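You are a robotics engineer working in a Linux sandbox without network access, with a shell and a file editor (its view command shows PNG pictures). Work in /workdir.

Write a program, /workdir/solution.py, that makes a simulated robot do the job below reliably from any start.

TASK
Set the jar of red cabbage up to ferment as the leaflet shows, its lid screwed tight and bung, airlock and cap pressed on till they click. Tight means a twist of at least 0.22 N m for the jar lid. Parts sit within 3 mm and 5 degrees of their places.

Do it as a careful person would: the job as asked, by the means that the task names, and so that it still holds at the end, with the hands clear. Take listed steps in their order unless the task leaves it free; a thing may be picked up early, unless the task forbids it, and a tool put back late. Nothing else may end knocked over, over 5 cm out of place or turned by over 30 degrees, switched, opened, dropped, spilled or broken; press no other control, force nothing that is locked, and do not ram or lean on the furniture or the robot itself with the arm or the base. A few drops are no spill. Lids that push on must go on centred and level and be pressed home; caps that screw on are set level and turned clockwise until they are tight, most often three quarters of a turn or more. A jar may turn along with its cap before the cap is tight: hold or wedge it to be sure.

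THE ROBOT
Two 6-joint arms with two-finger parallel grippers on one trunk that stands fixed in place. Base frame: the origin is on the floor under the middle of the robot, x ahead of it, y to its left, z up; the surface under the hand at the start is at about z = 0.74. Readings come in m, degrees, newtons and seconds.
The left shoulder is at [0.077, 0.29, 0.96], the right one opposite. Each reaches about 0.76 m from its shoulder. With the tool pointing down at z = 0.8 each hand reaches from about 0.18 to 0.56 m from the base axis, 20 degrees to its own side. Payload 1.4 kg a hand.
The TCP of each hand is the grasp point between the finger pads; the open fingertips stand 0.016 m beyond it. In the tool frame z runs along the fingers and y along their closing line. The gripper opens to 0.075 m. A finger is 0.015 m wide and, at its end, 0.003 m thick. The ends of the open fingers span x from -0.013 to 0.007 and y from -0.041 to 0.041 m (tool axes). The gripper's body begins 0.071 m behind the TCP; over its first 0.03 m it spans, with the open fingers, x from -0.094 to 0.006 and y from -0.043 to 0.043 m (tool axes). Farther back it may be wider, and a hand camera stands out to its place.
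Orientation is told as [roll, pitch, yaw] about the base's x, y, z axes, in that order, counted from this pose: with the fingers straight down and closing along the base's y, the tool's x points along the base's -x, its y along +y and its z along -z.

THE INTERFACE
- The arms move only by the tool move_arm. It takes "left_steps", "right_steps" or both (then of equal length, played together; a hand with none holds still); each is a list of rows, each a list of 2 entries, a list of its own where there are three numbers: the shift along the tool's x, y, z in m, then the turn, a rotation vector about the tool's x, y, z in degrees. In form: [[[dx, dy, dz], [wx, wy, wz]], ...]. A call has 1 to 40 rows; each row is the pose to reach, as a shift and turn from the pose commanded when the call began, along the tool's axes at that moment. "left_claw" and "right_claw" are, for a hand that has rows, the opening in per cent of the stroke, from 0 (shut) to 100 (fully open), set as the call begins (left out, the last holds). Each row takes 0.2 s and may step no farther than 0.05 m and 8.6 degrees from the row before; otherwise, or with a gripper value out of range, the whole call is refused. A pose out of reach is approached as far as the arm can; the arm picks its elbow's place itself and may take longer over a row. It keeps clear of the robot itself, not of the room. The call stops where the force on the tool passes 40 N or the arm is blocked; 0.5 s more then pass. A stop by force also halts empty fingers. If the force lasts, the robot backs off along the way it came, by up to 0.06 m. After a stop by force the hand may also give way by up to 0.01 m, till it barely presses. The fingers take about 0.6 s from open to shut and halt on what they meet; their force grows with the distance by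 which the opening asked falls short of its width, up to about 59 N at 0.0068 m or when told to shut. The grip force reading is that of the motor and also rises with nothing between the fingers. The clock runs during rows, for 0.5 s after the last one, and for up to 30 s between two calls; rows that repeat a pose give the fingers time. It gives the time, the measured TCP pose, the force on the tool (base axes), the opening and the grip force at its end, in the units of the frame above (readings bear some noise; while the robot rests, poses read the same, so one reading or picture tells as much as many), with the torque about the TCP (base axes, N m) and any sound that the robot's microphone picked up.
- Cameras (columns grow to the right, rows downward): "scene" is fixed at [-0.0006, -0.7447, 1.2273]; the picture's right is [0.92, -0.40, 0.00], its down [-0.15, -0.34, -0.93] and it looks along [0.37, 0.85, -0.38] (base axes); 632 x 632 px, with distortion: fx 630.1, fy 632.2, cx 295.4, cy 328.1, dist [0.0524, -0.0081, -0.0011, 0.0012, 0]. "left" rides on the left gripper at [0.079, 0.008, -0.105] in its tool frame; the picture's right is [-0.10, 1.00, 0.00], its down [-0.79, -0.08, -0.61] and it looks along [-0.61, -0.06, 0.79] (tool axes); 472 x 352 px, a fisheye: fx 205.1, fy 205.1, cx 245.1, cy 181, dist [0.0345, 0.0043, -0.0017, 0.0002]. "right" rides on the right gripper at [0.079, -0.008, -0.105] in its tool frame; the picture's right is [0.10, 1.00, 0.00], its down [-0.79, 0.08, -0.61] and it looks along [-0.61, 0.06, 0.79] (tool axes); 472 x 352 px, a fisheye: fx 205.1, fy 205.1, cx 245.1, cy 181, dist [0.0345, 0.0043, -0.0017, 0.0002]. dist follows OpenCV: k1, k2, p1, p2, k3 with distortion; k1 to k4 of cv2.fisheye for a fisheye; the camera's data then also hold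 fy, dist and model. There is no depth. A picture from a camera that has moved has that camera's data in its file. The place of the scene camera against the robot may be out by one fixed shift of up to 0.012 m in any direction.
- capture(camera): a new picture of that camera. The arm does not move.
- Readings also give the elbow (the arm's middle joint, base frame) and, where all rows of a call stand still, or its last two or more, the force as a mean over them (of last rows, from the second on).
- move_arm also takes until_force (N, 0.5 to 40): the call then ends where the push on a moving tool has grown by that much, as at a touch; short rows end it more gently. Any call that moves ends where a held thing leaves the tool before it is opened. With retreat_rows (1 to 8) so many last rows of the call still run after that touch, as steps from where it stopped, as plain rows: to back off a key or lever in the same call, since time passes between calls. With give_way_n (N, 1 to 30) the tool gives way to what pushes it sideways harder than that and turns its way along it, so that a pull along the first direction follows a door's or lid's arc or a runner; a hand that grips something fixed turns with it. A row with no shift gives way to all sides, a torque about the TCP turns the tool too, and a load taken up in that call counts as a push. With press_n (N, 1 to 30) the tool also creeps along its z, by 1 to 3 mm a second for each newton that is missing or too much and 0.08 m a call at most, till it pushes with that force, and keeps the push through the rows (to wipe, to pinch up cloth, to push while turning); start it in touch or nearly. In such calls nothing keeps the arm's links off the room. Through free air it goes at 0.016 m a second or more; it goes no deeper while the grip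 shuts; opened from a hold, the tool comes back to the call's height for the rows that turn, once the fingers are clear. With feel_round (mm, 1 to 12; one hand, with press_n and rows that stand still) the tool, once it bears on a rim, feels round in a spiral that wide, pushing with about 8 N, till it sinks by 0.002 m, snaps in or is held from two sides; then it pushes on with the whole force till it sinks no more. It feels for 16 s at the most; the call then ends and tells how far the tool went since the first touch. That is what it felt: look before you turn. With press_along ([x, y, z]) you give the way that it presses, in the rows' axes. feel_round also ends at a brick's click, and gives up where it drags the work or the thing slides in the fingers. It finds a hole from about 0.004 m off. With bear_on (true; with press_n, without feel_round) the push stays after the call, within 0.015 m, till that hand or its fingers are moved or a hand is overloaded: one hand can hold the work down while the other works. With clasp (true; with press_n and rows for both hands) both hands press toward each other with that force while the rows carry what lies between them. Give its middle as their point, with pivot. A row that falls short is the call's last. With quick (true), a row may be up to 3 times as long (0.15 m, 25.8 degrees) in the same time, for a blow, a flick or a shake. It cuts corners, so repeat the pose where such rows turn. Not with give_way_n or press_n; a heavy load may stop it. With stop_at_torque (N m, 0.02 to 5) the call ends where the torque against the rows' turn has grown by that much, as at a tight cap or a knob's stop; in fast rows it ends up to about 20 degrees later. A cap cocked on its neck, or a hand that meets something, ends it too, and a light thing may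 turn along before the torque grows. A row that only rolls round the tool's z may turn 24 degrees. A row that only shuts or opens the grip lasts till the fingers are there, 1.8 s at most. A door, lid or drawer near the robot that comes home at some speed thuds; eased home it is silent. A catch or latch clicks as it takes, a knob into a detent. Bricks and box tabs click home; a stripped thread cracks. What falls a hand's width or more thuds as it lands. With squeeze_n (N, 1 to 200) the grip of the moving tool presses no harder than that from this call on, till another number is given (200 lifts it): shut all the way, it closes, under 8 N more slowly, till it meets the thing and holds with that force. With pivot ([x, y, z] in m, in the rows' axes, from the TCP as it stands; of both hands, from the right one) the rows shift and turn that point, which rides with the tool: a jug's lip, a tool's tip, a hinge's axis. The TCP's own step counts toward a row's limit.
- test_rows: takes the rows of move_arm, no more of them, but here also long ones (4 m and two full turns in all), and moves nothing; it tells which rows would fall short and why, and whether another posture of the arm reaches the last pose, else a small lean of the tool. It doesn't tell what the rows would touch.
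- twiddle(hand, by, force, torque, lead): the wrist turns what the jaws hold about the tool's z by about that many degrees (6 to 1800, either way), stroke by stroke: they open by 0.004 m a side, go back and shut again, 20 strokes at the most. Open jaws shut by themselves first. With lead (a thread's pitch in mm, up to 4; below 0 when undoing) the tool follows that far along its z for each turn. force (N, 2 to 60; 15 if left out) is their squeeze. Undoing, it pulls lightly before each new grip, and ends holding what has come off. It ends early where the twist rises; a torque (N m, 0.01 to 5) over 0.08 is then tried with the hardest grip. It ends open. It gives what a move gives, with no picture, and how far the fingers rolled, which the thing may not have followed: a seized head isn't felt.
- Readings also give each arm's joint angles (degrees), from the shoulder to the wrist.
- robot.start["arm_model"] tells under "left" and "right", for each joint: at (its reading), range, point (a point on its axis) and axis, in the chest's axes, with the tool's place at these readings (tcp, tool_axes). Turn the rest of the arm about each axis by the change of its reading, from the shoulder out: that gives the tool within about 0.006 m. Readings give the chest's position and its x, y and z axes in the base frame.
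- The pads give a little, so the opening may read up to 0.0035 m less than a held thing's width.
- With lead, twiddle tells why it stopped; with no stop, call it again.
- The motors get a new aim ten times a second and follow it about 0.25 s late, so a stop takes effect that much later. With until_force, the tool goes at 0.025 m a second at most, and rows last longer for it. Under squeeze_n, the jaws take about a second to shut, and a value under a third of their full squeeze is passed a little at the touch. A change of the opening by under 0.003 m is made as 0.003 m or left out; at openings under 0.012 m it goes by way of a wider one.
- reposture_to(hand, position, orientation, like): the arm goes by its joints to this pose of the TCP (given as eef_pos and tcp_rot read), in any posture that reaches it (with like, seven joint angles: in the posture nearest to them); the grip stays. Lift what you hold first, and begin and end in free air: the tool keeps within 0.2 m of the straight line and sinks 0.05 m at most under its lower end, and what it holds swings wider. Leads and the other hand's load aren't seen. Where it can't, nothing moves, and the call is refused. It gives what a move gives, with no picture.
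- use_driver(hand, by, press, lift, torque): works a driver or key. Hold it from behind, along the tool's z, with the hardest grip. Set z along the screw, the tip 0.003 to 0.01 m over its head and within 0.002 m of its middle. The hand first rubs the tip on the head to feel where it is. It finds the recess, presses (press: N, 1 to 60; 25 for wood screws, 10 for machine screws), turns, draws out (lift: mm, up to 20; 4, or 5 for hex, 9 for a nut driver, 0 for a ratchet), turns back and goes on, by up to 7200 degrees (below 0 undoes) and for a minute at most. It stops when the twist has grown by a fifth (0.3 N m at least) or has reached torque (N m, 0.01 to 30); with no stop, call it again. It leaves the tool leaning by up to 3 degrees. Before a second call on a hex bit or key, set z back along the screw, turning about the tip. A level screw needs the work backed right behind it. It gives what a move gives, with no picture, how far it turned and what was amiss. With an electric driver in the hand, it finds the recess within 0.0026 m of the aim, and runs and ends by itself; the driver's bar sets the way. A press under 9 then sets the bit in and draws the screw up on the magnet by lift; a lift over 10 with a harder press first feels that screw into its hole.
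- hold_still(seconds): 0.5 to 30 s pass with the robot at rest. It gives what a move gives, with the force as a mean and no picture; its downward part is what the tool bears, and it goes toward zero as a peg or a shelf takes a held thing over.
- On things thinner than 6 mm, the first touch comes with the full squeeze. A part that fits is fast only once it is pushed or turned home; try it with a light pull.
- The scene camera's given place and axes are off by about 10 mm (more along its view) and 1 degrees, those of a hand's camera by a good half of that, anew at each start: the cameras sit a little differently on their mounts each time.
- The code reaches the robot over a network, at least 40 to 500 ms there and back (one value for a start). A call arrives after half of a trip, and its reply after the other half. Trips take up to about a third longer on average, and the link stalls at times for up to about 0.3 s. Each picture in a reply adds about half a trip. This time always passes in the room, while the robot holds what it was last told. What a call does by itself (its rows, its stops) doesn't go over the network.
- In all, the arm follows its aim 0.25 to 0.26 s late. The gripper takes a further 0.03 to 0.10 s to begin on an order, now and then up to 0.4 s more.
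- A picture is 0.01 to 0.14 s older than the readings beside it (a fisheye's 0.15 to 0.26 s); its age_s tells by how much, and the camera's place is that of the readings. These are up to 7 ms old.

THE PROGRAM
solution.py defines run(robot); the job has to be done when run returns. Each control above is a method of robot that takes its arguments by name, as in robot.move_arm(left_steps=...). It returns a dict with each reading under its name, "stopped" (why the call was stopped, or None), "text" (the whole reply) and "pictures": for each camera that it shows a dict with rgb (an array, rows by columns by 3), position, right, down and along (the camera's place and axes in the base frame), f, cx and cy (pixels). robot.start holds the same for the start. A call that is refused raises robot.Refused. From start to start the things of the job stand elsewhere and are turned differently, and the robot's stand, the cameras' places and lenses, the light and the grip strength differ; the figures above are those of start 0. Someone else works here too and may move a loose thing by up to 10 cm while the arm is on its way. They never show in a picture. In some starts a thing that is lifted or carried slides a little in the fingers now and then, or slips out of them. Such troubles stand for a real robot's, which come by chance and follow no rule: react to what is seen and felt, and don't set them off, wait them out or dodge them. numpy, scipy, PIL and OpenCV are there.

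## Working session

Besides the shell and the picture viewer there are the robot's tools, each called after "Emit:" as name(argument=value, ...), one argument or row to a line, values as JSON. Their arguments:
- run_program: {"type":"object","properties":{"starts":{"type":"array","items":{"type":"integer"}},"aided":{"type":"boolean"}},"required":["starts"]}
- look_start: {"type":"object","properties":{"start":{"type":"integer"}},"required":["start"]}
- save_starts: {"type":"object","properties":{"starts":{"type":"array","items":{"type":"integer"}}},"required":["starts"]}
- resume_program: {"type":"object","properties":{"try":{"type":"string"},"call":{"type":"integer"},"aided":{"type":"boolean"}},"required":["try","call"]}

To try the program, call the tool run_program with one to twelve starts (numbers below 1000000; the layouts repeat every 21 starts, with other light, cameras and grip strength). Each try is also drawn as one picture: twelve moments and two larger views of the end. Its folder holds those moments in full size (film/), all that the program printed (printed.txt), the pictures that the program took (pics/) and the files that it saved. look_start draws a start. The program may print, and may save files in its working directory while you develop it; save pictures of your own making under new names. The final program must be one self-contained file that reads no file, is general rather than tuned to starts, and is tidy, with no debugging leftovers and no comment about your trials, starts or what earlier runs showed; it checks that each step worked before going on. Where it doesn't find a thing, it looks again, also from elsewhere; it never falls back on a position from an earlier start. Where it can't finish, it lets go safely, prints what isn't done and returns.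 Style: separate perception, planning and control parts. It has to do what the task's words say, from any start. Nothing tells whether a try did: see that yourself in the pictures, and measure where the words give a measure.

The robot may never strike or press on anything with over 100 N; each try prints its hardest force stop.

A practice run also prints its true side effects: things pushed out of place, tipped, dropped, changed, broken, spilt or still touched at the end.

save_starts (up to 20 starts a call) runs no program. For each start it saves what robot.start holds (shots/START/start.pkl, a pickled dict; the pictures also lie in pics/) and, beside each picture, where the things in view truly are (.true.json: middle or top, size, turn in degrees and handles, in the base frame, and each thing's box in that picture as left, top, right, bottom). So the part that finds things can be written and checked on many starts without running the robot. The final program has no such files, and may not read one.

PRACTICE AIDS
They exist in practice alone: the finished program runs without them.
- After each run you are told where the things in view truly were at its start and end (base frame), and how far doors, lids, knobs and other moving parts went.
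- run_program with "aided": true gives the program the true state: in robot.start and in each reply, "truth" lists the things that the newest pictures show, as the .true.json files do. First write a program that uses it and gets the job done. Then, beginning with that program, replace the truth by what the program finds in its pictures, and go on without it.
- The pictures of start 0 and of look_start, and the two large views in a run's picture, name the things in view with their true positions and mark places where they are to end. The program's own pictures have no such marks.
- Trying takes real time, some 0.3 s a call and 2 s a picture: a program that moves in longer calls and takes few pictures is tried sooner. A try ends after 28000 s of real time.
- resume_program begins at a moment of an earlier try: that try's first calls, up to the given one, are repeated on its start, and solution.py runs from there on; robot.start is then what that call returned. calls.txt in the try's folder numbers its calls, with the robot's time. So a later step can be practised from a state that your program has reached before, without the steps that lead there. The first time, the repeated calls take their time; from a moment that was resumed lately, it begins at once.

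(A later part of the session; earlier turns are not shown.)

```bash
cd /workdir && cat src/30_planning*
```

```text
# =============================================================================
# Planning: clearances, grasps and paths
# =============================================================================

# Spheres in the tool (x, y, z, radius) that cover a finger, with y counted from its pad, and the hand.
FINGER_SPHERES = MM * np.array([
    (4, 1.5, 13, 3), (-3, 1.5, 13, 3), (3, 2.5, 3, 4), (-12, 2, 3, 4), (2, 4, -10, 5), (-10, 3, -10, 5),
    (-22, 2, -10, 5), (0, 7, -24, 8), (-15, 5, -24, 8), (-32, 3, -24, 8), (-3, 11, -40, 13),
    (-22, 8, -40, 12), (-42, 7, -38, 12), (-60, 7, -42, 12), (-80, 3, -48, 11), (-4, 13, -54, 16),
    (-30, 12, -55, 16), (-55, 11, -57, 15), (-80, 9, -59, 15)])
HAND_SPHERES = MM * np.array(
    [(x, y, -76, 22) for x in (-10, -44, -78) for y in (-28, 0, 28)]
    + [(-44, 0, z, 38) for z in (-105, -140, -175)]
    + [(88, -8, -117, 25), (88, 8, -117, 25), (55, 0, -125, 15), (20, 0, -125, 15)])
LINK_RADII = MM * np.array([50, 50, 55, 55, 50, 50, 50, 50, 45, 45])

BEAM = (np.array([-0.10, -0.485, 0.83]), np.array([0.16, 0.485, 0.90]))
NECK_RADIUS, JAR_HEIGHT = 0.043, 0.15
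TRANSIT_GAP = 0.02

# The point of the tool that is put on a thing's axis, and the end of the shut fingers.
GRASP_POINT, FINGERTIP = np.array([0.001, 0.0, 0.008]), np.array([0.001, 0.0, 0.016])

# How a thing is gripped: height of the grasp, width there, squeeze (N).
Grip = namedtuple("Grip", "height width squeeze")
GRIPS = {
    "grid": Grip(0.036, 0.011, 25), "weight": Grip(0.0135, 0.054, 30),
    "lid": Grip(0.029, 0.046, 40), "bung": Grip(0.0275, 0.028, 25),
    "airlock": Grip(0.055, 0.034, 25), "float": Grip(0.033, 0.022, 15),
    "cap": Grip(0.0135, 0.042, 20),
}

# How a thing is tugged. Some are pinched: at a height on the axis, where they have a width.
PINCHES = {"bung": (0.024, 0.028), "airlock": (0.009, 0.008), "float": (0.028, 0.022), "cap": (0.011, 0.042)}
# On others the shut fingers bear down, with a corner in the hole or their flat side on the stem:
# how far their end then lies beyond the axis, and how far the hand is best rolled.
HOOKS = {"weight": (0.003, 55 * DEG), "lid": (0.003, 55 * DEG), "grid": (0.012, 90 * DEG)}
HOOK_GAP = 0.005
Tug = namedtuple("Tug", "side hand opening twist")

HEADINGS = np.arange(-180, 180, 10) * DEG
TILTS = np.arange(-140, 141, 5) * DEG
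ROLLS = np.array([0, -10, 10, -18, 18, -24, 24, -28, 28, -32, 32]) * DEG


def open_width(kind, T):
    return GRIPS[kind].width + 2 * (0.005 if is_lying(T) else 0.008)


def hand_on(kind, heading, tilt):
    """Pose of the tool, in a thing's own axes, that grips it with this heading and tilt."""
    R = hand_rotation(heading, tilt)
    return pose(R, UP * GRIPS[kind].height - R @ GRASP_POINT)


def robot_spheres(world, side, q, opening, load=np.zeros((0, 4))):
    """Centres and radii of spheres that cover an arm, its hand and what that holds."""
    finger = FINGER_SPHERES + [0, opening / 2, 0, 0]
    spheres = np.vstack([finger, finger * [1, -1, 1, 1], HAND_SPHERES, load])
    tool = world.tool(side, q)
    hand = spheres[:, :3] @ np.swapaxes(tool[..., :3, :3], -1, -2) + tool[..., None, :3, 3]
    _, points, axes = arm_chain(side, q + world.joint_errors(side, q))
    _, shoulder, elbow, wrist, palm, _ = np.moveaxis(points + world.errors[side][10:13], -2, 0)
    links = ([shoulder + share * (elbow - shoulder) for share in (0.5, 0.75, 1)]
             + [elbow + share * (wrist - elbow) for share in (0.25, 0.5, 0.75, 1)]
             + [(wrist + palm) / 2, palm, palm + 0.062 * axes[..., 4, :]])
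    return np.concatenate([hand, np.stack(links, -2)], -2), np.r_[spheres[:, 3], LINK_RADII]


def load_spheres(kind, T):
    """Small spheres on the rims of a thing at pose T."""
    points = np.vstack([rim_points(radius, z, 10)[0] for radius, bottom, top in SHAPES[kind] for z in (bottom, top)])
    return np.c_[carry(T, points), np.full(len(points), 1 * MM)]


def ring_distance(points, inner, outer, bottom, top):
    radius = np.hypot(points[..., 0], points[..., 1])
    across = np.maximum(inner - radius, radius - outer)
    along = np.maximum(bottom - points[..., 2], points[..., 2] - top)
    return np.hypot(np.maximum(across, 0), np.maximum(along, 0)) + np.minimum(np.maximum(across, along), 0)


def solid_rings(kind):
    if kind == "jar":
        return [(NECK_RADIUS, radius_of("jar"), 0.0, JAR_HEIGHT), (-1, NECK_RADIUS, 0.0, height_of("cabbage"))]
    if kind == "stand":
        return [(-1, 0.042, 0.0, height_of("stand"))]
    return [(-1, radius, bottom, top) for radius, bottom, top in SHAPES[kind]]


class Room:
    """What one arm has to keep clear of. moved gives things other poses; None takes them away."""

    def __init__(self, world, side, opening, q=None, moved=None, laden=True):
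        self.world, self.side, self.opening, self.margin = world, side, opening, 0.0
        poses = {name: thing.pose for name, thing in world.things.items() if thing.holder is None}
        poses.update(moved or {})
        self.solids = [(inverse(T), solid_rings(world.things[name].kind))
                       for name, T in poses.items() if T is not None]
        self.load = np.vstack([np.zeros((0, 4))] + [load_spheres(thing.kind, thing.pose)
                              for thing in world.things.values() if laden and thing.holder == side])
        other = other_side(side)
        self.other_arm = robot_spheres(world, other, PARKED[other] if q is None else q[other], STROKE)

    def solid_gaps(self, points):
        """The distance of each point from the nearest thing that stands on the table."""
        gaps = [np.full(points.shape[:-1], 1.0)]
        for back, rings in self.solids:
            local = carry(back, points)
            gaps += [ring_distance(local, *ring) for ring in rings]
        if self.world.leaflet is not None:
            x, y, z = np.moveaxis(carry(inverse(self.world.leaflet), points), -1, 0)
            gaps.append(np.max([(LEAFLET_LEAN * z - x) / np.hypot(1, LEAFLET_LEAN), x - 0.2,
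                                np.abs(y) - LEAFLET_WIDTH / 2, z - LEAFLET_HEIGHT], 0) - 0.012)
        return np.min(gaps, 0)

    def clearance(self, q):
        """The least gap between the arm and the room for each row of joint readings."""
        centres, radii = robot_spheres(self.world, self.side, np.atleast_2d(q), self.opening, self.load)
        gaps = [centres[..., 2] - TABLE_Z, length(centres - np.clip(centres, *BEAM)), self.solid_gaps(centres)]
        gaps += [ring_distance(centres - base, -1, 0.06, -0.07, 0.03) for base in ARM_BASE.values()]
        gap = (np.min(gaps, 0) - radii).min(-1)
        others, other_radii = self.other_arm
        near = length(centres - others.mean(0)).min(-1) < 0.45
        apart = length(centres[near][:, ::2, None] - others[::2]) - radii[::2, None] - other_radii[::2]
        gap[near] = np.minimum(gap[near], apart.min((1, 2), initial=1) - 0.03)
        return gap - self.margin

    def strain(self, T, lifts=(0.0,)):
        """How awkward each tool pose is, also when raised by each lift; infinite if it can't be had."""
        flat = T.reshape(-1, 4, 4)
        cost = np.zeros(len(flat))
        for lift in lifts:
            rows = np.flatnonzero(np.isfinite(cost))
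            q = self.world.joints_for(self.side, shifted(flat[rows], lift * UP))
            slack, gap = joint_room(q), np.zeros(len(rows))
            if (slack > 0).any():
                gap[slack > 0] = self.clearance(q[slack > 0])
            each = (np.exp(-np.maximum(slack, 0) / (5 * DEG)) + np.exp(-np.maximum(gap, 0) / (2 * MM))
                    + 0.15 * q[:, 4] ** 2 + 0.04 * q[:, 5] ** 2)
            cost[rows] = np.where(gap > 0, np.maximum(cost[rows], each), np.inf)
        return cost.reshape(T.shape[:-2])


def grasp_options(kind, T):
    """Tool poses that grip a thing at T, one row for each of the TILTS.

    One that is upside down is taken near its middle. A lying one may also be taken from somewhat aside,
    with less depth to stay clear of the table.
    """
    if not is_lying(T):
        lower = 0 if is_upright(T) else GRIPS[kind].height - 0.6 * height_of(kind)
        return T @ shifted(hand_on(kind, HEADINGS, TILTS[:, None]), -lower * UP)
    rolls = np.r_[ROLLS, ROLLS]
    headings = heading_of(T[2, :2]) + rolls + np.repeat([0, np.pi], len(ROLLS))
    short = max(0.014 - radius_of(kind), 0) + 0.007 * np.abs(rolls)
    return T @ hand_on(kind, headings, TILTS[:, None]) @ pose(p=np.outer(-short, UP))


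def pick_lift(kind, T):
    """How far over its grasp the hand stops to look at a thing."""
    return 0.035 + (height_of(kind) - GRIPS[kind].height if is_upright(T) else radius_of(kind))


def pick_strains(world, side, name, T):
    """For each of the TILTS, the easiest way to pick a thing from T or put it there, and its strain."""
    kind = world.things[name].kind
    options = grasp_options(kind, T)
    lift = pick_lift(kind, T)
    room = Room(world, side, open_width(kind, T), moved={name: T}, laden=False)
    strain = room.strain(options, (0, lift / 3, lift)) + 4 * options[..., 2, 1] ** 2
    able = np.isfinite(strain)
    centres, radii = robot_spheres(world, side, world.joints_for(side, options[able]), room.opening)
    gaps = Room(world, side, room.opening, moved={name: None}).solid_gaps(centres) - radii
    strain[able] += np.exp(-gaps.min(-1) / (7 * MM))
    best = strain.argmin(1)
    return options[np.arange(len(best)), best], strain.min(1)


def place_strains(world, side, name, seat, lifts):
    """For each of the TILTS, the strain of bringing a thing to its seat with the best heading."""
    kind = world.things[name].kind
    room = Room(world, side, GRIPS[kind].width + 2 * RELEASE_PLAY, moved={name: None}, laden=False)
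    return room.strain(grasp_options(kind, seat), lifts).min(1) + 0.25 * np.minimum(np.abs(TILTS), 1.2) ** 2


RELEASE_PLAY, KNOB_OPENING = 0.003, 0.062
Pick = namedtuple("Pick", "side hand relay")


def plan_pick(world, name, seat, lifts, sides=SIDES):
    """How to pick a thing up so that it can go to its seat, if need be by way of a place on the table."""
    here = world.things[name].pose
    picks = {side: pick_strains(world, side, name, here) for side in sides}
    places = {side: place_strains(world, side, name, seat, lifts) for side in SIDES}
    best, plan = np.inf, None
    for side, (hands, strain) in picks.items():
        total = strain + places[side]
        if total.min() < best:
            best, plan = total.min(), Pick(side, hands[total.argmin()], None)
    if best < RELAY_STRAIN or not any(np.isfinite(strain).any() for _, strain in picks.values()):
        return plan
    for spot in relay_spots(world, name, here):
        there = {side: pick_strains(world, side, name, spot)[1] for side in SIDES}
        onward = min((there[side] + places[side]).min() for side in SIDES)
        for side, (hands, strain) in picks.items():
            first = strain + there[side] + 0.25 * np.minimum(np.abs(TILTS), 1.2) ** 2
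            if 0.3 * first.min() + onward + RELAY_COST < best:
                best, plan = 0.3 * first.min() + onward + RELAY_COST, Pick(side, hands[first.argmin()], spot)
    return plan


RELAY_STRAIN, RELAY_COST = 1.8, 0.6


def footprint(kind):
    return 0.07 if kind == "jar" else 0.05 if kind == "stand" else np.hypot(radius_of(kind), height_of(kind) / 2)


def elbow_room(world, name, places):
    """The gap that a thing would leave to its nearest neighbour at each place."""
    gaps = [length(places - middle_of(thing.kind, thing.pose)[:2]) - footprint(thing.kind)
            for other, thing in world.things.items() if other != name and thing.holder is None]
    return np.min(gaps, 0) - footprint(world.things[name].kind)


def free_places(world, name):
    """Places on the table's middle, the roomiest first, where a thing can be put down for a while."""
    top = cv2.morphologyEx(world.free_table.astype(np.uint8), cv2.MORPH_CLOSE, np.ones((15, 15), np.uint8))
    cells = np.dstack([MAP_X, MAP_Y])
    room = np.minimum(cv2.distanceTransform(top, cv2.DIST_L2, 5) * MAP_STEP - 0.06, elbow_room(world, name, cells))
    room[(MAP_X < 0.24) | (MAP_X > 0.56) | (np.abs(MAP_Y) > 0.4)] = 0
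    places = []
    while len(places) < 10 and room.max() > 0.015:
        places.append(cells[np.unravel_index(room.argmax(), room.shape)])
        room[length(cells - places[-1]) < 0.07] = 0
    return places


def relay_spots(world, name, T):
    """Poses at free places for a thing that now rests at T. One that is upside down is let fall onto its side."""
    turns, lean = ((-0.7, 0, 0.7), 0.0) if is_lying(T) else ((-2, 2, np.pi), -20 * DEG)
    for place in free_places(world, name):
        if is_upright(T):
            yield standing(place)
        else:
            for base, turn in product(ARM_BASE.values(), turns):
                yield lying(world.things[name].kind, place, heading_of(place - base[:2]) + turn, lean)


def tug_holds(world, side, name):
    """Tool poses that hook a thing or pinch it, not always squarely; their opening and strains."""
    kind, T = world.things[name].kind, world.things[name].pose
    away = outward(side, T)
    turns = (-45, -30, -18, -10, 0, 10, 18, 30, 45)
    turn, tilt, roll = (values.ravel() * DEG for values in np.meshgrid(turns, range(15, 76, 2), range(-110, 111, 10)))
    R = hand_rotation(heading_of(away) + turn, tilt) @ rot_z(roll)
    if kind in PINCHES:
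        height, width = PINCHES[kind]
        hands, opening = pose(R, carry(T, UP * height) - R @ GRASP_POINT), width + 0.032
        strain = 3 * (R[:, :, 1] @ T[:3, 2]) ** 2
    else:
        beyond, best_roll = HOOKS[kind]
        hands, opening = pose(R, T[:3, 3] + (height_of(kind) + HOOK_GAP) * UP + beyond * away - R @ FINGERTIP), 0.0
        strain = tilt ** 2 + (np.abs(roll) - best_roll) ** 2
    strain += Room(world, side, opening).strain(hands, (0, 0.015, 0.04))
    easiest = [index for index in strain.argsort()[:100] if np.isfinite(strain[index])]
    return hands[easiest], opening, strain[easiest]


def plan_tug(world, name):
    """How the fingertips can pull a thing over the table, and turn a lying one, so that it is easier to grip."""
    thing = world.things[name]
    body = load_spheres(thing.kind, thing.pose)[:, :3]
    best, plan = np.inf, None
    for side in SIDES:
        hands, opening, strain = tug_holds(world, side, name)
        room = Room(world, side, opening, moved={name: None})
        least_gap = min(room.solid_gaps(body).min() - 3 * MM, 0.008)
        directions = rot_z(np.arange(-75, 76, 25) * DEG) @ -outward(side, thing.pose) if len(hands) else ()
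        turns = (-0.7, 0, 0.7) if is_lying(thing.pose) else (0,)
        for direction, distance, turn in product(directions, (0.03, 0.06, 0.09), turns):
            twist = np.r_[distance * direction, turn * UP]
            paths = np.array([nudged(hands, share * twist) for share in (0.25, 0.5, 0.75, 1)])
            strains = strain + room.strain(paths).max(0)
            hand, moves = hands[strains.argmin()], paths[:, strains.argmin()] @ inverse(hands[strains.argmin()])
            if np.isfinite(strains.min()) and all(room.solid_gaps(carry(T, body)).min() > least_gap for T in moves):
                end = moves[-1] @ thing.pose
                grip = min(pick_strains(world, arm, name, end)[1].min() for arm in SIDES)
                cost = strains.min() + min(grip, 5) + 15 * min(length(end[:3, 3] - ARM_BASE[arm]) for arm in SIDES)
                if cost < best:
                    best, plan = cost, Tug(side, hand, opening, twist)
    return plan


def plan_place(room, in_hand, seat, lifts):
    """The easiest tool pose that puts a held thing on its seat, turned any way about its axis."""
    spins = np.arange(-180, 180, 2 if is_lying(seat) else 5) * DEG
    options = seat @ pose(rot_z(spins)) @ inverse(in_hand)
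    strain = room.strain(options, lifts) + 3 * np.abs(options[:, 2, 1])
    return options[strain.argmin()] if np.isfinite(strain.min()) else None


def plan_press(world, name):
    """The arm and the tool pose that grip a fitted part as steeply as can be, to press on it hard."""
    options = [(strain + 3 * tilt ** 2, side, hand) for side in SIDES
               for tilt, hand, strain in zip(TILTS, *pick_strains(world, side, name, world.things[name].pose))]
    cost, side, hand = min(options, key=lambda option: option[0])
    return Pick(side, hand, None) if np.isfinite(cost) else None


Stroke = namedtuple("Stroke", "side tilt first last")


def plan_stroke(world, lid):
    """A long, easy clockwise stroke on the knob of the lid at this pose, from a first to a last heading."""
    best, plan = 0.0, None
    tilts = np.arange(0, 66, 5) * DEG
    for side in SIDES:
        headings = heading_of(outward(side, lid)) + np.arange(-90, 91, 5) * DEG
        room = Room(world, side, KNOB_OPENING, moved={"lid": lid})
        for tilt, row in zip(tilts, room.strain(lid @ hand_on("lid", headings, tilts[:, None]), (0, 0.016))):
            for count in range(4, 26):
                worst = np.lib.stride_tricks.sliding_window_view(row, count + 1).max(1)
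                merit = count / (1 + worst.min() + tilt ** 2) ** 2
                if merit > best:
                    best, plan = merit, Stroke(side, tilt, headings[worst.argmin() + count], headings[worst.argmin()])
    return plan


def plan_view(room, point, across, below):
    """A tool pose from which the hand's camera sees a point from close by, at right angles to across.

    The picture is also to show the jar's near side, down to so far below the point.
    """
    distance, heading, dip, bearing = np.meshgrid((0.17, 0.21, 0.26, 0.32, 0.4), HEADINGS,
                                                  np.array([5, 20, 35]) * DEG, np.array([10, 22, 34]) * DEG)
    sight = hand_rotation(heading, np.pi / 2 - dip)[..., 2]
    R = hand_rotation(heading, np.pi / 2 - dip - bearing)
    options = pose(R, point - distance[..., None] * sight - R @ room.world.mounts[room.side][:3, 3])
    lowest_dip = np.arctan2(distance * np.sin(dip) + below, distance * np.cos(dip) - radius_of("jar"))
    room.margin = 0.03
    cost = (room.strain(options) + 6 * distance + 2 * (dip - 20 * DEG) ** 2 + 2 * np.cos(heading - across) ** 2
            + (lowest_dip - dip - bearing > 6 * DEG))
    return options.reshape(-1, 4, 4)[cost.argmin()] if np.isfinite(cost.min()) else None


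def plan_close_view(world, point, heading):
    """The arm and the tool pose that show a point on the table from close by, looking about along a heading."""
    turn, dip, bearing = np.meshgrid(np.arange(-40, 41, 10) * DEG, np.array([25, 35, 45, 55]) * DEG,
                                     np.array([0, 10, 20]) * DEG)
    sight = hand_rotation(heading + turn, np.pi / 2 - dip)[..., 2]
    R = hand_rotation(heading + turn, np.pi / 2 - dip - bearing)
    best, plan = np.inf, None
    for side in (side for side in SIDES if world.held_by(side) is None):
        room = Room(world, side, STROKE)
        room.margin = 0.012
        options = pose(R, point - 0.17 * sight - R @ world.mounts[side][:3, 3])
        lines = point - sight[..., None, :] * np.arange(0.05, 0.17, 0.02)[:, None]
        hidden = room.solid_gaps(lines).min(-1) < 0.01
        cost = room.strain(options) + 4 * turn ** 2 + 2 * dip ** 2 + np.where(hidden, np.inf, 0)
        if cost.min() < best:
            best, plan = cost.min(), (side, options.reshape(-1, 4, 4)[cost.argmin()])
    return plan


def joint_line(start, goal, step):
    count = max(1, int(np.ceil(np.abs(goal - start).max() / step)))
    return start + np.outer(np.arange(1, count + 1) / count, goal - start)


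def plan_path(room, start, goal):
    """Corners of a clear path in joint space, the goal included; None if none is found."""
    ends = np.array([start, goal])
    end_gaps, end_tools = room.clearance(ends), room.world.tool(room.side, ends)

    def is_clear(a, b):
        q = joint_line(a, b, 1.5 * DEG)
        away = length(forward(room.side, q)[:, None, :3, 3] - forward(room.side, ends)[:, :3, 3])
        needed = np.minimum((end_gaps - 2 * MM + 0.15 * away).min(1), TRANSIT_GAP)
        return np.all(room.clearance(q) > needed)

    if is_clear(start, goal):
        return [goal]
    random = np.random.default_rng(0)
    raised = [room.world.joints_for(room.side, shifted(end_tools, UP * lift)) for lift in (0.03, 0.06, 0.12, 0.2)]
    for count, scatter in ((150, 0.15), (400, 0.4)):
        between = start + random.uniform(-0.1, 1.1, (count, 1)) * (goal - start)
        nodes = np.vstack(raised + [between + random.normal(0, scatter, (count, 6))])
        nodes = nodes[joint_room(nodes) > 0]
        nodes = np.vstack([ends, nodes[room.clearance(nodes) > TRANSIT_GAP]])
        costs = length((nodes[:, None] - nodes) * [1.5, 1.5, 1.2, 0.8, 0.6, 0.3]) + 0.1
        checked = set()
        for _ in range(300):
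            previous = dijkstra(costs, indices=1, return_predecessors=True)[1]
            if previous[0] < 0:
                break
            route = [0]
            while route[-1] != 1:
                route.append(previous[route[-1]])
            for a, b in set(zip(route, route[1:])) - checked:
                checked.add((a, b))
                if not is_clear(nodes[a], nodes[b]):
                    costs[a, b] = costs[b, a] = 0
            if all(costs[a, b] for a, b in zip(route, route[1:])):
                return list(nodes[route[1:]])
    return None
```

```bash
cd /workdir && cat src/40_control* src/28_survey*
```

```text
# =============================================================================
# Control: moving, gripping and looking
# =============================================================================


class Trouble(Exception):
    """Something did not go as planned; the step may be tried anew."""


def read_pose(reply, side):
    R = Rotation.from_euler("xyz", reply[side + "_tcp_rot"], degrees=True).as_matrix()
    return pose(R @ FINGERS_DOWN, reply[side + "_eef_pos"])


def as_row(T):
    return [T[:3, 3].tolist(), (rot_vector(T[:3, :3]) / DEG).tolist()]


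STILL = as_row(np.eye(4))

# How far each joint gives under a torque (rad per N m): in its motor, which is read, and beyond it.
MOTOR_GIVE = np.array([0.1, 0.1, 0.1, 4.0, 4.0, 5.0]) * DEG
LINK_GIVE = np.array([0.04, 0.05, 0.18, 0.4, 0.8, 0.5]) * DEG

# The arm counts as blocked once its command leads it by 0.1 m. A push that leans a little outward
# bends the wrist less, so that more force is to be had within that lead.
LONGEST_LEAD = 0.093
PRESS_LEAN = 0.12


class Rig:
    """The robot's arms and cameras. The tool poses that it takes and gives are true ones, as estimated."""

    def __init__(self, robot, world):
        self.robot, self.world = robot, world
        self.opening = dict.fromkeys(SIDES, STROKE)
        self.white, self.sounds = {}, ""
        self._note(robot.start)
        self.aim = dict(self.read)
        self.given_mounts = {side: inverse(self.read[side]) @ View(robot.start["pictures"][side]).given_pose
                             for side in SIDES}

    def _note(self, reply):
        self.reply = reply
        self.sounds += str(reply.get("heard") or "")
        self.read = {side: read_pose(reply, side) for side in SIDES}
        self.q = {side: solve_joints(side, self.read[side]) for side in SIDES}

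    def tool(self, side):
        return self.world.tool(side, self.q[side])

    def pose_of(self, name):
        return self.world.pose_of(name, self.q)

    def width(self, side):
        return self.reply[side + "_grip_width"]

    def force(self, side):
        return np.array(self.reply.get(side + "_mean force", self.reply[side + "_force"]))

    def room(self, side, **options):
        return Room(self.world, side, max(self.opening[side], self.width(side)), self.q, **options)

    def moment_of(self, pictures):
        views = {}
        for camera, picture in pictures.items():
            view = views[camera] = View(picture)
            self.read[camera] = view.given_pose @ inverse(self.given_mounts[camera])
            self.q[camera] = solve_joints(camera, self.read[camera])
            white = view.table_colour()
            if white is not None:
                self.white[camera] = white
            view.balance(self.white.get(camera, np.array([200.0, 190.0, 165.0])))
        return Moment(dict(self.q), views)

    def capture(self, *cameras):
        return self.moment_of({camera: self.robot.capture(camera=camera)["pictures"][camera] for camera in cameras})

    def command(self, side, rows, opening=None, **options):
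        """One call of move_arm."""
        if opening is not None:
            self.opening[side] = opening
            options[side + "_claw"] = float(np.clip(100 * opening / STROKE, 0, 100))
        try:
            self._note(self.robot.move_arm(**{side + "_steps": rows}, **options))
        except self.robot.Refused as refusal:
            raise Trouble(f"a move of the {side} arm was refused: {refusal}") from refusal
        if self.reply["stopped"]:
            self.aim[side] = self.read[side]
            raise Trouble(f"the {side} arm was stopped: {self.reply['stopped']}")

    def lead(self, side, path, rest=2, opening=None):
        """Command rows of joint readings and rest at the last one, even if a load holds the arm back."""
        tools = forward(side, np.array(list(path) + [path[-1]] * rest))
        for chunk in np.array_split(tools, -(-len(tools) // 40)):
            self.command(side, [as_row(T) for T in inverse(self.aim[side]) @ chunk], opening)
            self.aim[side], opening = chunk[-1], None

    def way_to(self, side, goal):
        return list(joint_line(solve_joints(side, self.aim[side]), goal, 3 * DEG))

    def relax(self, side):
        """Stop pushing on anything."""
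        self.lead(side, self.way_to(side, self.q[side]))

    def follow(self, side, path, **options):
        """Run through rows of joint readings in free air. Later moves make up for how the arm trails."""
        self.lead(side, path, **options)
        lag = twist_between(self.aim[side], self.read[side])
        self.aim[side] = nudged(self.aim[side], lag / 2 if length(lag[:3]) < 8 * MM else lag)
        if length(lag[:3]) > 0.03:
            raise Trouble(f"the {side} arm didn't get where it should")

    def line(self, side, goal, step=0.012, **options):
        """Move the tool straight to a pose."""
        start = self.tool(side)
        twist = twist_between(start, goal)
        count = int(max(length(twist[:3]) / step, length(twist[3:]) / (3 * DEG))) + 1
        poses = np.array([nudged(start, twist * (i + 1) / count) for i in range(count)])
        self.follow(side, self.world.joints_for(side, poses), **options)

    def settle(self, side, goal, tolerance=0.6 * MM, point=GRASP_POINT):
        """Move to a pose close by, and again while friction leaves a point of the tool off sideways."""
        for _ in range(5):
            self.line(side, goal)
            if length((carry(self.tool(side), point) - carry(goal, point))[:2]) < tolerance:
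                break

    def travel(self, side, goal, opening=None):
        """Go to joint readings by a way that is clear of the room."""
        room = self.room(side)
        room.opening = max(room.opening, opening or 0)
        corners = plan_path(room, self.q[side], goal)
        if corners is None:
            raise Trouble(f"no clear way for the {side} arm")
        path = [self.q[side]]
        for corner in corners:
            tools = forward(side, joint_line(path[-1], corner, 1 * DEG))
            steps = np.array([twist_between(a, b) for a, b in zip(tools, tools[1:])] + [np.zeros(6)])
            fastest = max(length(steps[:, :3]).max() / 0.035, length(steps[:, 3:]).max() / (7 * DEG), 1 / 6)
            path += list(joint_line(path[-1], corner, 1 * DEG / fastest)) + [corner]
        self.follow(side, path[1:], opening=opening)

    def go(self, side, T, opening=None):
        self.travel(side, self.world.joints_for(side, T), opening)

    def park(self, side):
        if np.abs(self.q[side] - PARKED[side]).max() > 2 * DEG:
            self.travel(side, PARKED[side])

    def loaded_joints(self, side, T, point, force):
        """Joints to command so that a point of the tool at T exerts a force."""
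        q = self.world.joints_for(side, T)
        return q + (MOTOR_GIVE + LINK_GIVE) * load_torques(side, q, point, force)

    def press(self, side, point, most, travel):
        """Push a point of the tool down, ever harder, till something snaps home.

        The soft joints are led ahead by what they will give. Ends unloaded; returns the force reached.
        """
        start, idle = self.tool(side), self.force(side)
        way = PRESS_LEAN * outward(side, start) - UP
        torques = load_torques(side, self.q[side], point, way)
        give = load_torques(side, self.q[side], point, -UP) @ ((MOTOR_GIVE + LINK_GIVE) * torques)
        sunk, force, felt, trim = 0.0, 0.0, np.zeros(3), np.zeros(3)
        while not self.snapped() and felt[2] < most and force < most + 8 and sunk < travel:
            force += min(2.5, (3 * MM if force < 2 else 6 * MM) / max(give, 1e-4))
            goal = self.loaded_joints(side, shifted(start, -sunk * UP), point, force * way + trim)
            if length((forward(side, goal) - self.read[side])[:3, 3]) > LONGEST_LEAD:
                break
            self.lead(side, self.way_to(side, goal))
            felt = self.force(side) - idle
            bent = LINK_GIVE * torques * np.clip(felt[2], 0, force)
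            depth = (carry(start, point) - carry(self.world.tool(side, self.q[side] - bent), point))[2]
            force, sunk = max(force - (depth - sunk) / max(give, 5e-4), 0), depth
            aside = felt + felt[2] * way
            if felt[2] > 3 and length(aside) > 1:
                trim = np.clip(trim + 0.4 * (aside - unit(aside)), -6, 6)
        self.lead(side, self.way_to(side, self.world.joints_for(side, shifted(start, -sunk * UP))))
        return felt[2]

    def snapped(self):
        return "snap" in self.sounds or "click" in self.sounds

    def shut(self, side, squeeze):
        self.command(side, [STILL] * 3, 0.0, squeeze_n=squeeze)
        return self.width(side)

    def open(self, side, opening):
        self.command(side, [STILL] * 2, opening)


PARTS = ("grid", "weight 1", "weight 2", "lid", "bung", "airlock", "float", "cap")
MAP_STEP = 0.01
MAP_X, MAP_Y = np.meshgrid(np.arange(0.0, 1.1, MAP_STEP), np.arange(-0.8, 0.8, MAP_STEP), indexing="ij")
LEAFLET_WIDTH, LEAFLET_HEIGHT, LEAFLET_LEAN = 0.42, 0.265, 0.53
# The things whose patches may be taken for those of another.
LOOKALIKES = {"airlock": ("weight", "grid"), "weight": ("weight",), "grid": ("airlock",), "lid": ("jar",)}
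# The parts that fall over when pushed or dropped. The bung may then lean on its narrow end.
TOPPLING = ("bung", "float")
BUNG_LEAN = 20 * DEG
CROSS = cv2.getStructuringElement(cv2.MORPH_CROSS, (3, 3))


def best_places(sightings, count, radius, size_slack=0.39):
    """The places on the table that most pictures agree on, from one list of blobs for each picture."""
    places = np.array([blob.place[:2] for blobs in sightings for blob in blobs]).reshape(-1, 2)
    votes = np.array([np.exp(-(np.log(blob.size / 0.9) / size_slack) ** 2) for blobs in sightings for blob in blobs])
    found = []
    while len(found) < count and len(places):
        closeness = np.exp(-((places[:, None] - places) ** 2).sum(2) / radius ** 2) * votes
        best = closeness[np.argmax(closeness.sum(1))]
        if best.sum() < 1.2:
            break
        found.append(best @ places / best.sum())
        keep = np.linalg.norm(places - found[-1], axis=1) > min(1.5 * radius, 0.07)
        places, votes = places[keep], votes[keep]
    return found


def build_map(world, moments):
    """Find the things that stand on the table, and calibrate the arms with them."""
    views = [view for moment in moments for view in moment.views.values()]
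    names = [name for name in ("jar", "stand") + PARTS if name != "airlock"]
    for radius, tolerances in ((0.05, (25, 10, 4)), (0.02, (6, 3))):
        for moment in moments:
            world.aim_views(moment)
        blobs = {kind: {view: find_blobs(view, kind) for view in views} for kind in map(blob_kind, names)}
        world.things = {}
        for kind, sightings in blobs.items():
            group = [name for name in names if blob_kind(name) == kind]
            for name, place in zip(group, best_places(sightings.values(), len(group), radius)):
                world.put(name, standing(place), spread(50, 0.2, 0.1))

        def measure(moment, camera, local, tolerance):
            view, terms = moment.views[camera], {}
            for name, T in local.items():
                expected = view.pixels_of(carry(T, UP * blob_height(blob_kind(name))))
                pixels = [blob.pixel for blob in blobs[blob_kind(name)][view]]
                if pixels:
                    pixel = min(pixels, key=lambda p: np.linalg.norm(p - expected))
                    terms[name] = blob_equations(view, name, pixel, tolerance * view.focal[0] / 205)
            return terms

        world.absorb(moments, measure, tolerances, keep=False)
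    world.observe(moments)
    world.leaflet = find_leaflet(views)
    world.free_table = table_map(views)


def find_on_table(world, name, views):
    """The resting pose of a thing that best fits the patches of its colour; None if none does."""
    kind = blob_kind(name)
    taken = [middle_of(thing.kind, thing.pose)[:2] for other, thing in world.things.items()
             if other != name and thing.holder is None and thing.kind in LOOKALIKES.get(kind, ())]
    sightings = {view: [blob for blob in find_blobs(view, kind, 0.35, 1.7, kind in TOPPLING)
                        if all(length(blob.place[:2] - place) > 0.035 for place in taken)] for view in views}
    best, found = 0.45, None
    for place in best_places(sightings.values(), 2, 0.03, 0.65):
        patches = [(view, blob) for view, blobs in sightings.items() for blob in blobs
                   if length(blob.place[:2] - place) < 0.03]
        patches = sorted(patches, key=lambda patch: -patch[1].region.sum())[:5]
        for T, likelihood in resting_poses(kind, place) if patches else ():
            T, score = match_patches(kind, T, patches)
            if score * likelihood > best:
                best, found = score * likelihood, T
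    return found


def resting_poses(kind, place):
    """The ways in which a thing may rest at a place, each with a weight for how likely it is."""
    if kind != "airlock":
        yield standing(place), 1.0
    if kind in TOPPLING + ("airlock",):
        yield pose(rot_x(np.pi), np.r_[place, TABLE_Z + height_of(kind)]), 0.97
        for yaw, lean in product(np.arange(0, 360, 12) * DEG, (0, BUNG_LEAN) if kind == "bung" else (0,)):
            yield lying(kind, place, yaw, lean), 1.0 if kind == "airlock" else 0.98


def match_patches(kind, T, patches):
    """Slide a pose over the table till its silhouettes lie on the patches; also how well they then agree."""
    shifts, scores = [], []
    for view, blob in patches:
        rows, columns = np.nonzero(silhouette(view, kind, T))
        pixel = [columns.mean(), rows.mean()] if len(rows) else blob.pixel
        shifts.append(blob.place - view.on_plane(pixel, TABLE_Z + blob_height(kind)))
    for (view, blob), shift in zip(patches, shifts):
        moved = shifted(T, shift if kind in TOPPLING else np.median(shifts, 0))
        shape = (cv2.erode(silhouette(view, kind, moved).astype(np.uint8), CROSS) > 0) & ~view.robot
        scores.append((shape & blob.region).sum() / (shape | blob.region).sum())
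        if kind == "float":
            scores[-1] += 0.1 * open_end_support(view, moved, blob.region)
    return shifted(T, np.median(shifts, 0)), np.average(scores, weights=[blob.region.sum() for _, blob in patches])


def open_end_support(view, T, region):
    """How well a picture bears out that the float at T is open at its bottom, where it then looks dark."""
    facing = unit(view.pose[:3, 3] - middle_of("float", T)) @ T[:3, 2]
    end = carry(T, rim_points(radius_of("float") / 3, height_of("float") * (facing > 0), 8)[0])
    shade = view.sample(view.light, view.project(end)).mean() / np.percentile(view.light[region], 65)
    return facing * (shade - 0.6 - 0.3 * abs(T[2, 2]))


def map_layer(view, image, z):
    return view.sample(image, view.project(np.dstack([MAP_X, MAP_Y, np.full(MAP_X.shape, z)])))


def table_map(views):
    """For each cell of the map, whether it is table top."""
    table = sum(map_layer(view, view.table, TABLE_Z) for view in views)
    other = sum(map_layer(view, ~view.table & ~view.robot, TABLE_Z) for view in views)
    return table > 0.5 * other + 0.5


def find_leaflet(views):
    """Pose of the middle of the leaflet's lower edge, with x pointing to its back; None if it isn't seen."""
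    papers = [cv2.morphologyEx(view.mask("paper").astype(np.uint8), cv2.MORPH_OPEN, np.ones((3, 3))) > 0
              for view in views]
    layers = {}
    for height in (-0.02, 0.015, 0.07, 0.13, 0.19, 0.245):
        votes = [map_layer(view, paper, TABLE_Z + height) - map_layer(view, view.table, TABLE_Z + height)
                 for view, paper in zip(views, papers)]
        layers[height] = (np.mean(votes, 0) * np.sign(height)).astype(np.float32)
    best = (0.0, None)
    along = np.linspace(-0.5, 0.5, 40) * (LEAFLET_WIDTH - 0.02)
    for yaw in np.arange(-90, 91, 3) * DEG:
        score = 0
        for height, layer in layers.items():
            face = np.c_[np.full(40, height * LEAFLET_LEAN), along] @ rot_z(yaw)[:2, :2].T
            kernel = np.zeros((61, 61), np.float32)
            np.add.at(kernel, tuple(np.round(face / MAP_STEP).astype(int).T + 30), 1 / 40)
            score = score + cv2.filter2D(layer, -1, kernel, borderType=cv2.BORDER_CONSTANT)
        cell = np.unravel_index(np.argmax(score), score.shape)
        if score[cell] > best[0]:
            best = (score[cell], pose(rot_z(yaw), (MAP_X[cell], MAP_Y[cell], TABLE_Z)))
    return best[1]
```

```bash
cd /workdir && cat src/25_world*; cat /tmp/ed.py
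```

```text
# An arm's errors: joint offsets, give under its own weight, shift of its base, nudge of its tool.
ARM_ERROR_MEAN = np.r_[np.zeros(6), np.array([0.04, 0.1, 0.4, 0.8]) * DEG, np.zeros(9)]
ARM_ERROR_SPREAD = np.r_[np.array([0.6, 1, 2, 3, 1, 2.5]) * DEG, np.array([0.06, 0.3, 0.5, 0.7]) * DEG,
                         np.array([15, 2.5, 5]) * MM, [0.7 * MM] * 3, [0.3 * DEG] * 3]
PLAY_SPREAD = np.repeat([1.0 * MM, 0.6 * DEG], 3)
IN_HAND_SPREAD = np.r_[np.array([1, 0.3, 1]) * MM, np.array([0.4, 1.5, 0.4]) * DEG]
DEPTH_SPREAD = 2.5 * MM
SLIDES, SLIDE_TURNS = np.arange(-9, 10) * MM, np.arange(-14, 15, 2) * DEG
EDGE_SLACK = {"cabbage": 0.9, "airlock": 0.4, "sunk float": 0.4, "grid": 0.25, "jar": 0.25}
SHAPE_SLACK, HELD_GIVE = 0.1 * MM, 1.0
FOUND_SHARE = {"cabbage": 0.25, "airlock": 0.3, "sunk float": 0.3}


def spread(across, height, tilt_degrees, yaw_degrees=0.01):
    """Standard deviations of a pose, from millimetres and degrees."""
    return np.r_[np.array([across, across, height]) * MM,
                 np.array([tilt_degrees, tilt_degrees, yaw_degrees]) * DEG]


def spread_on_table(T, across):
    """Standard deviations of the pose T of a thing that rests on the table; lying, it may be turned."""
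    return spread(across, 0.3, 0.3, 1.5 * across if is_lying(T) else 0.01)


class Thing:
    """A thing of the job. Its pose is in the base frame, or in the tool of the hand that holds it.

    looks names the outlines by which it is measured in pictures; resting is its last pose outside a hand.
    """

    def __init__(self, kind, T):
        self.kind, self.pose, self.resting, self.holder = kind, T, T, None
        self.looks = {"jar": ("cabbage", "jar"), "stand": ()}.get(kind, (kind,))


class Moment:
    """Pictures taken while both arms stood still at the joint readings q."""

    def __init__(self, q, views):
        self.q, self.views = q, views
        self.counts = {}

    def shares(self, name):
        """For each outline of a thing: its kind, how many of its points were in sight and how many were found."""
        return [(kind, *counts) for (_, other, kind), counts in self.counts.items() if other == name]

    def shows(self, name, share=0.45):
        """Whether some picture shows this share of a thing's outline; less is asked of what is seen through glass."""
        return any(found >= max(15, FOUND_SHARE.get(kind, share) * expected)
                   for kind, expected, found in self.shares(name))

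    def misses(self, name):
        """Whether the pictures should have shown a thing well, and don't."""
        expected, found = np.sum([(0, 0)] + [share[1:] for share in self.shares(name)], 0)
        return expected > 60 and found < 0.1 * expected


class World:
    """Estimates of the things' poses and of the robot's own errors, with one joint covariance."""

    def __init__(self):
        self.errors = {side: ARM_ERROR_MEAN.copy() for side in SIDES}
        self.play = {side: np.zeros(6) for side in SIDES}
        self.mounts, self.things, self.slots = {}, {}, {}
        self.covariance = np.zeros((0, 0))
        self.leaflet, self.free_table = None, None
        for side in SIDES:
            self._reset_slot(side, ARM_ERROR_SPREAD)

    def _reset_slot(self, name, deviations):
        if name not in self.slots:
            self.slots[name] = np.arange(len(deviations)) + len(self.covariance)
            self.covariance = np.pad(self.covariance, (0, len(deviations)))
        slot = self.slots[name]
        self.covariance[slot, :] = self.covariance[:, slot] = 0
        self.covariance[slot, slot] = deviations ** 2

    def put(self, name, T, deviations, holder=None):
        """Forget what was known about a thing's pose and start from T."""
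        thing = self.things.setdefault(name, Thing(name.split()[0], T))
        thing.pose, thing.holder = T, holder
        self._reset_slot(name, deviations)

    def loosen(self, name, deviations, height=0.0):
        """Allow for a shift of a thing and a turn about the point of its axis at this height."""
        lever = np.eye(6)
        lever[:3, 3:] = skew(height * self.things[name].pose[:3, 2])
        self.covariance[np.ix_(self.slots[name], self.slots[name])] += lever * deviations ** 2 @ lever.T

    def grip(self, name, side, q, height):
        """A thing is now in a hand, whose pads have centred it and set it square."""
        self.things[name].resting = self.things[name].pose
        T = inverse(self.tool(side, q[side])) @ self.things[name].pose
        held_point = carry(T, UP * height) * [1, 0, 1]
        R = swing(T[:3, 2], T[:3, 2] * [1, 0, 1]) @ T[:3, :3]
        self.put(name, pose(R, held_point - height * R[:, 2]), np.full(6, 1e-4), side)
        self.loosen(name, IN_HAND_SPREAD, height)
        slot = self.slots[name][:3]
        self.covariance[np.ix_(slot, slot)] += np.outer(*[DEPTH_SPREAD * self.sight_line(side)] * 2)

    def let_go(self, name, q, deviations, rest=None):
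        """A thing has left the hand; rest is the pose whose height and turn it has settled in."""
        T = self.pose_of(name, q)
        self.put(name, T if rest is None else pose(rest[:3, :3], np.r_[T[:2, 3], rest[2, 3]]), deviations)

    def attach(self, name, base, height, deviations):
        """A thing now stands on the axis of another one, at this height over the table."""
        self.put(name, standing(self.things[base].pose[:2, 3], TABLE_Z + height), deviations)
        own, other = self.slots[name][:2], self.slots[base][:2]
        self.covariance[own, :] += self.covariance[other, :]
        self.covariance[:, own] += self.covariance[:, other]

    def slide(self, names, deviation, shift=0.0):
        """Some things have moved together, by shift give or take a sideways deviation."""
        for name in names:
            self.things[name].pose = shifted(self.things[name].pose, shift)
        for axis in (0, 1):
            slots = [self.slots[name][axis] for name in names]
            self.covariance[np.ix_(slots, slots)] += deviation ** 2

    def set_looks(self, name, *looks):
        self.things[name].looks = looks

    def held_by(self, side):
        return next((name for name, thing in self.things.items() if thing.holder == side), None)

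    def joint_errors(self, side, q):
        errors = self.errors[side]
        return errors[:6] + np.r_[0, errors[6:10], 0] * gravity_torques(side, q)

    def tool(self, side, q):
        """True pose of the tool when the joints read q."""
        errors = self.errors[side]
        T = forward(side, q + self.joint_errors(side, q)) @ nudged(np.eye(4), errors[13:])
        return nudged(shifted(T, errors[10:13]), self.play[side])

    def joints_for(self, side, T):
        """Joint readings at which the tool is truly at T."""
        errors = self.errors[side]
        T = shifted(nudged(T, -self.play[side]), -errors[10:13]) @ inverse(nudged(np.eye(4), errors[13:]))
        q = true_q = solve_joints(side, T)
        for _ in range(3):
            q = true_q - self.joint_errors(side, q)
        straight = true_q[..., 2:3] < STRAIGHT_ELBOW - 5 * DEG
        return np.where(straight, true_q, q)

    def pose_of(self, name, q):
        thing = self.things[name]
        return thing.pose if thing.holder is None else self.tool(thing.holder, q[thing.holder]) @ thing.pose

    def aim_views(self, moment):
        """Give each picture of a moment the pose that the present estimates say it has."""
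        for camera, view in moment.views.items():
            view.pose = self.tool(camera, moment.q[camera]) @ self.mounts[camera]

    def absorb(self, moments, measure, reaches, keep=True):
        """Fit the estimates to what measure(moment, camera, poses, reach) finds in the pictures.

        measure returns {name: function of the thing's pose in the camera giving normal equations}.
        The pictures are measured anew for each reach. With keep false the covariance stays as it was.
        """
        size = len(self.covariance)
        prior = np.zeros((size + 12 * len(moments),) * 2)
        scale = np.sqrt(np.diag(self.covariance))
        prior[:size, :size] = np.linalg.inv(self.covariance / np.outer(scale, scale)) / np.outer(scale, scale)
        prior[size:, size:] = np.diag(np.tile(PLAY_SPREAD, 2 * len(moments)) ** -2.0)
        before = (dict(self.errors), {name: thing.pose for name, thing in self.things.items()})
        plays = size + np.arange(12 * len(moments)).reshape(-1, 2, 6)
        x = np.zeros(len(prior))
        for reach in reaches:
            slopes = [{side: self._tool_slopes(side, m.q[side]) for side in SIDES} for m in moments]
            terms = {}
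            for _ in range(3):
                H, g = prior.copy(), prior @ x
                for i, moment in enumerate(moments):
                    self.play = dict(zip(SIDES, x[plays[i]]))
                    self.aim_views(moment)
                    tools = {side: self.tool(side, moment.q[side]) for side in SIDES}
                    poses = {name: thing.pose if thing.holder is None else tools[thing.holder] @ thing.pose
                             for name, thing in self.things.items()}
                    for camera, view in moment.views.items():
                        local = {name: inverse(view.pose) @ T for name, T in poses.items()}
                        if (i, camera) not in terms:
                            terms[i, camera] = measure(moment, camera, local, reach)
                        for name, equations in terms[i, camera].items():
                            A = self._pose_slopes(name, poses[name], camera, view, tools, slopes[i], plays[i], len(x))
                            information, pull = equations(local[name])
                            H += A.T @ information @ A
                            g += A.T @ pull
                x = x - np.linalg.solve(H, g)
                self._apply(before, x)
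        for i, moment in enumerate(moments):
            self.play = dict(zip(SIDES, x[plays[i]]))
            self.aim_views(moment)
        if keep:
            scale = np.sqrt(np.diag(H))
            self.covariance = (np.linalg.inv(H / np.outer(scale, scale)) / np.outer(scale, scale))[:size, :size]

    def _apply(self, before, x):
        errors, poses = before
        self.errors = {side: errors[side] + x[self.slots[side]] for side in SIDES}
        for name, thing in self.things.items():
            thing.pose = nudged(poses[name], x[self.slots[name]])

    def _tool_slopes(self, side, q):
        """How the true tool pose is nudged by each of the arm's errors."""
        tool, joints = forward(side, q + self.errors[side][:6]), jacobian(side, q + self.errors[side][:6])
        give = (joints * gravity_torques(side, q))[:, 1:5]
        return np.c_[joints, give, np.eye(6)[:, :3], np.kron(np.eye(2), tool[:3, :3])]

    def _pose_slopes(self, name, T, camera, view, tools, slopes, plays, size):
        """How a thing's pose in a camera is nudged by each unknown."""
        def lever(origin):
            return np.block([[np.eye(3), -skew(T[:3, 3] - origin)], [np.zeros((3, 3)), np.eye(3)]])

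        A = np.zeros((6, size))
        holder = self.things[name].holder
        A[:, self.slots[name]] = np.kron(np.eye(2), tools[holder][:3, :3] if holder else np.eye(3))
        for side, sign in ((holder, 1), (camera, -1)):
            if side is not None:
                A[:, self.slots[side]] += sign * lever(tools[side][:3, 3]) @ slopes[side]
                A[:, plays[SIDES.index(side)]] += sign * lever(tools[side][:3, 3])
        return np.kron(np.eye(2), view.pose[:3, :3].T) @ A

    def observe(self, moments, reaches=(12, 6, 3, 2)):
        """Refine everything from the outlines in the pictures; each moment keeps what it showed."""
        def measure(moment, camera, local, reach):
            view, terms = moment.views[camera], {}
            for name, T in local.items():
                thing, sightings = self.things[name], []
                own_reach, give = (min(reach, 3), HELD_GIVE) if thing.holder == camera else (reach, 0.0)
                for kind in thing.looks:
                    search = EdgeSearch(view, kind, T, own_reach, self._screens(name, kind, local), own_reach <= 3)
                    expected, found = moment.counts[camera, name, kind] = search.counts
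                    edges = search.edges()
                    if len(edges.points) >= 10 and (found > 0.2 * expected or thing.holder):
                        sightings.append((kind, edges))
                if sightings:
                    terms[name] = outline_equations(view, sightings, own_reach, give)
            return terms

        self.absorb(moments, measure, reaches)

    def follow_slide(self, name, view, height):
        """Find how a held thing has slid and turned about the point of its axis at this height, if at all.

        A slide along the camera's line of sight hardly shows, so that is only allowed for.
        """
        thing = self.things[name]
        back, sight = inverse(self.mounts[thing.holder]), self.sight_line(thing.holder)
        aside, depth, turn = (values.ravel() for values in np.meshgrid(SLIDES, SLIDES[::3], SLIDE_TURNS))
        extents = np.hypot(aside, 0.04 * turn)
        shifts, turns = np.outer(aside, np.cross(sight, [0, 1, 0])), np.outer(turn, [0, 1, 0])
        slid = 0.0
        for _ in range(3):
            twists = np.c_[shifts + np.cross(height * thing.pose[:3, 2], turns), turns]
            search = EdgeSearch(view, thing.kind, back @ thing.pose, 18, by_contrast=True)
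            slopes = edge_slopes(view, search.expected, back @ thing.pose) @ np.kron(np.eye(2), back[:3, :3])
            support = search.support(twists @ slopes.T + np.outer(depth, slopes[:, :3] @ sight))
            best = np.argmax(support - 0.1 * (extents > 0.1 * MM) - 0.012 * np.hypot(extents, depth) / MM)
            if extents[best] < 0.1 * MM:
                break
            thing.pose, slid = nudged(thing.pose, twists[best]), slid + extents[best]
        self.loosen(name, IN_HAND_SPREAD * (0.3 + min(slid / MM, 3)), height)

    def sight_line(self, side):
        """The direction, in the tool, in which a hand's camera sees what the fingers hold."""
        return unit(self.mounts[side][:3, 3] * [-1, 0, -1])

    def has_moved(self, name, moment):
        """Whether a picture bears out some other place of a thing on the table far better than the present one."""
        view = next(iter(moment.views.values()))
        local = {other: inverse(view.pose) @ self.pose_of(other, moment.q) for other in self.things}

        def support(x, y):
            local[name] = inverse(view.pose) @ shifted(self.things[name].pose, (x, y, 0))
            return sum(EdgeSearch(view, kind, local[name], 5, self._screens(name, kind, local)).counts[1]
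                       for kind in self.things[name].looks)

        steps = np.arange(-0.1, 0.101, 0.01)
        return max(support(x, y) for x in steps for y in steps) > 1.6 * support(0, 0) + 10

    def _screens(self, name, kind, local):
        """Shapes and poses of the things that may hide a thing from the camera, and from how far behind it.

        One of the same colour hides its outline from behind as well.
        """
        middle = middle_of(kind, local[name])
        for other, T in local.items():
            other_kind = blob_kind(other)
            if (other == name and kind != "jar") or (kind == "sunk float" and other == "airlock"):
                continue
            centre = middle_of(other_kind, T)
            if angle_between(centre, middle) < 0.08 / length(centre) + 0.08 / length(middle):
                yield SHAPES[other_kind], T, -2 * MM
                if other != name and COLOURS[self.things[other].kind][0] == COLOURS[kind][0]:
                    yield np.add(SHAPES[self.things[other].kind], np.array([2, -2, 2]) * MM), T, 1.0


def outline_equations(view, sightings, reach, give):
    def equations(T):
        shape_slack = SHAPE_SLACK * view.focal[0] / length(T[:3, 3])
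        parts = [edge_information(view, edges, T, reach / 2.5, np.hypot(EDGE_SLACK.get(kind, 0.15), shape_slack), give)
                 for kind, edges in sightings]
        return sum(part[0] for part in parts), sum(part[1] for part in parts)
    return equations




def blob_equations(view, name, pixel, tolerance):
    """Normal equations that draw the middle of a thing to a pixel."""
    kind = blob_kind(name)
    edges = Edges(np.tile(UP * blob_height(kind), (2, 1)), np.tile(pixel, (2, 1)), np.eye(2))
    return lambda T: edge_information(view, edges, T, tolerance)


def blob_kind(name):
    return "cabbage" if name == "jar" else name.split()[0]


def sub(f,a,b,c=1):
    p='/workdir/src/'+f;s=open(p).read();assert s.count(a)==c,(f,a,s.count(a));open(p,'w').write(s.replace(a,b))
```

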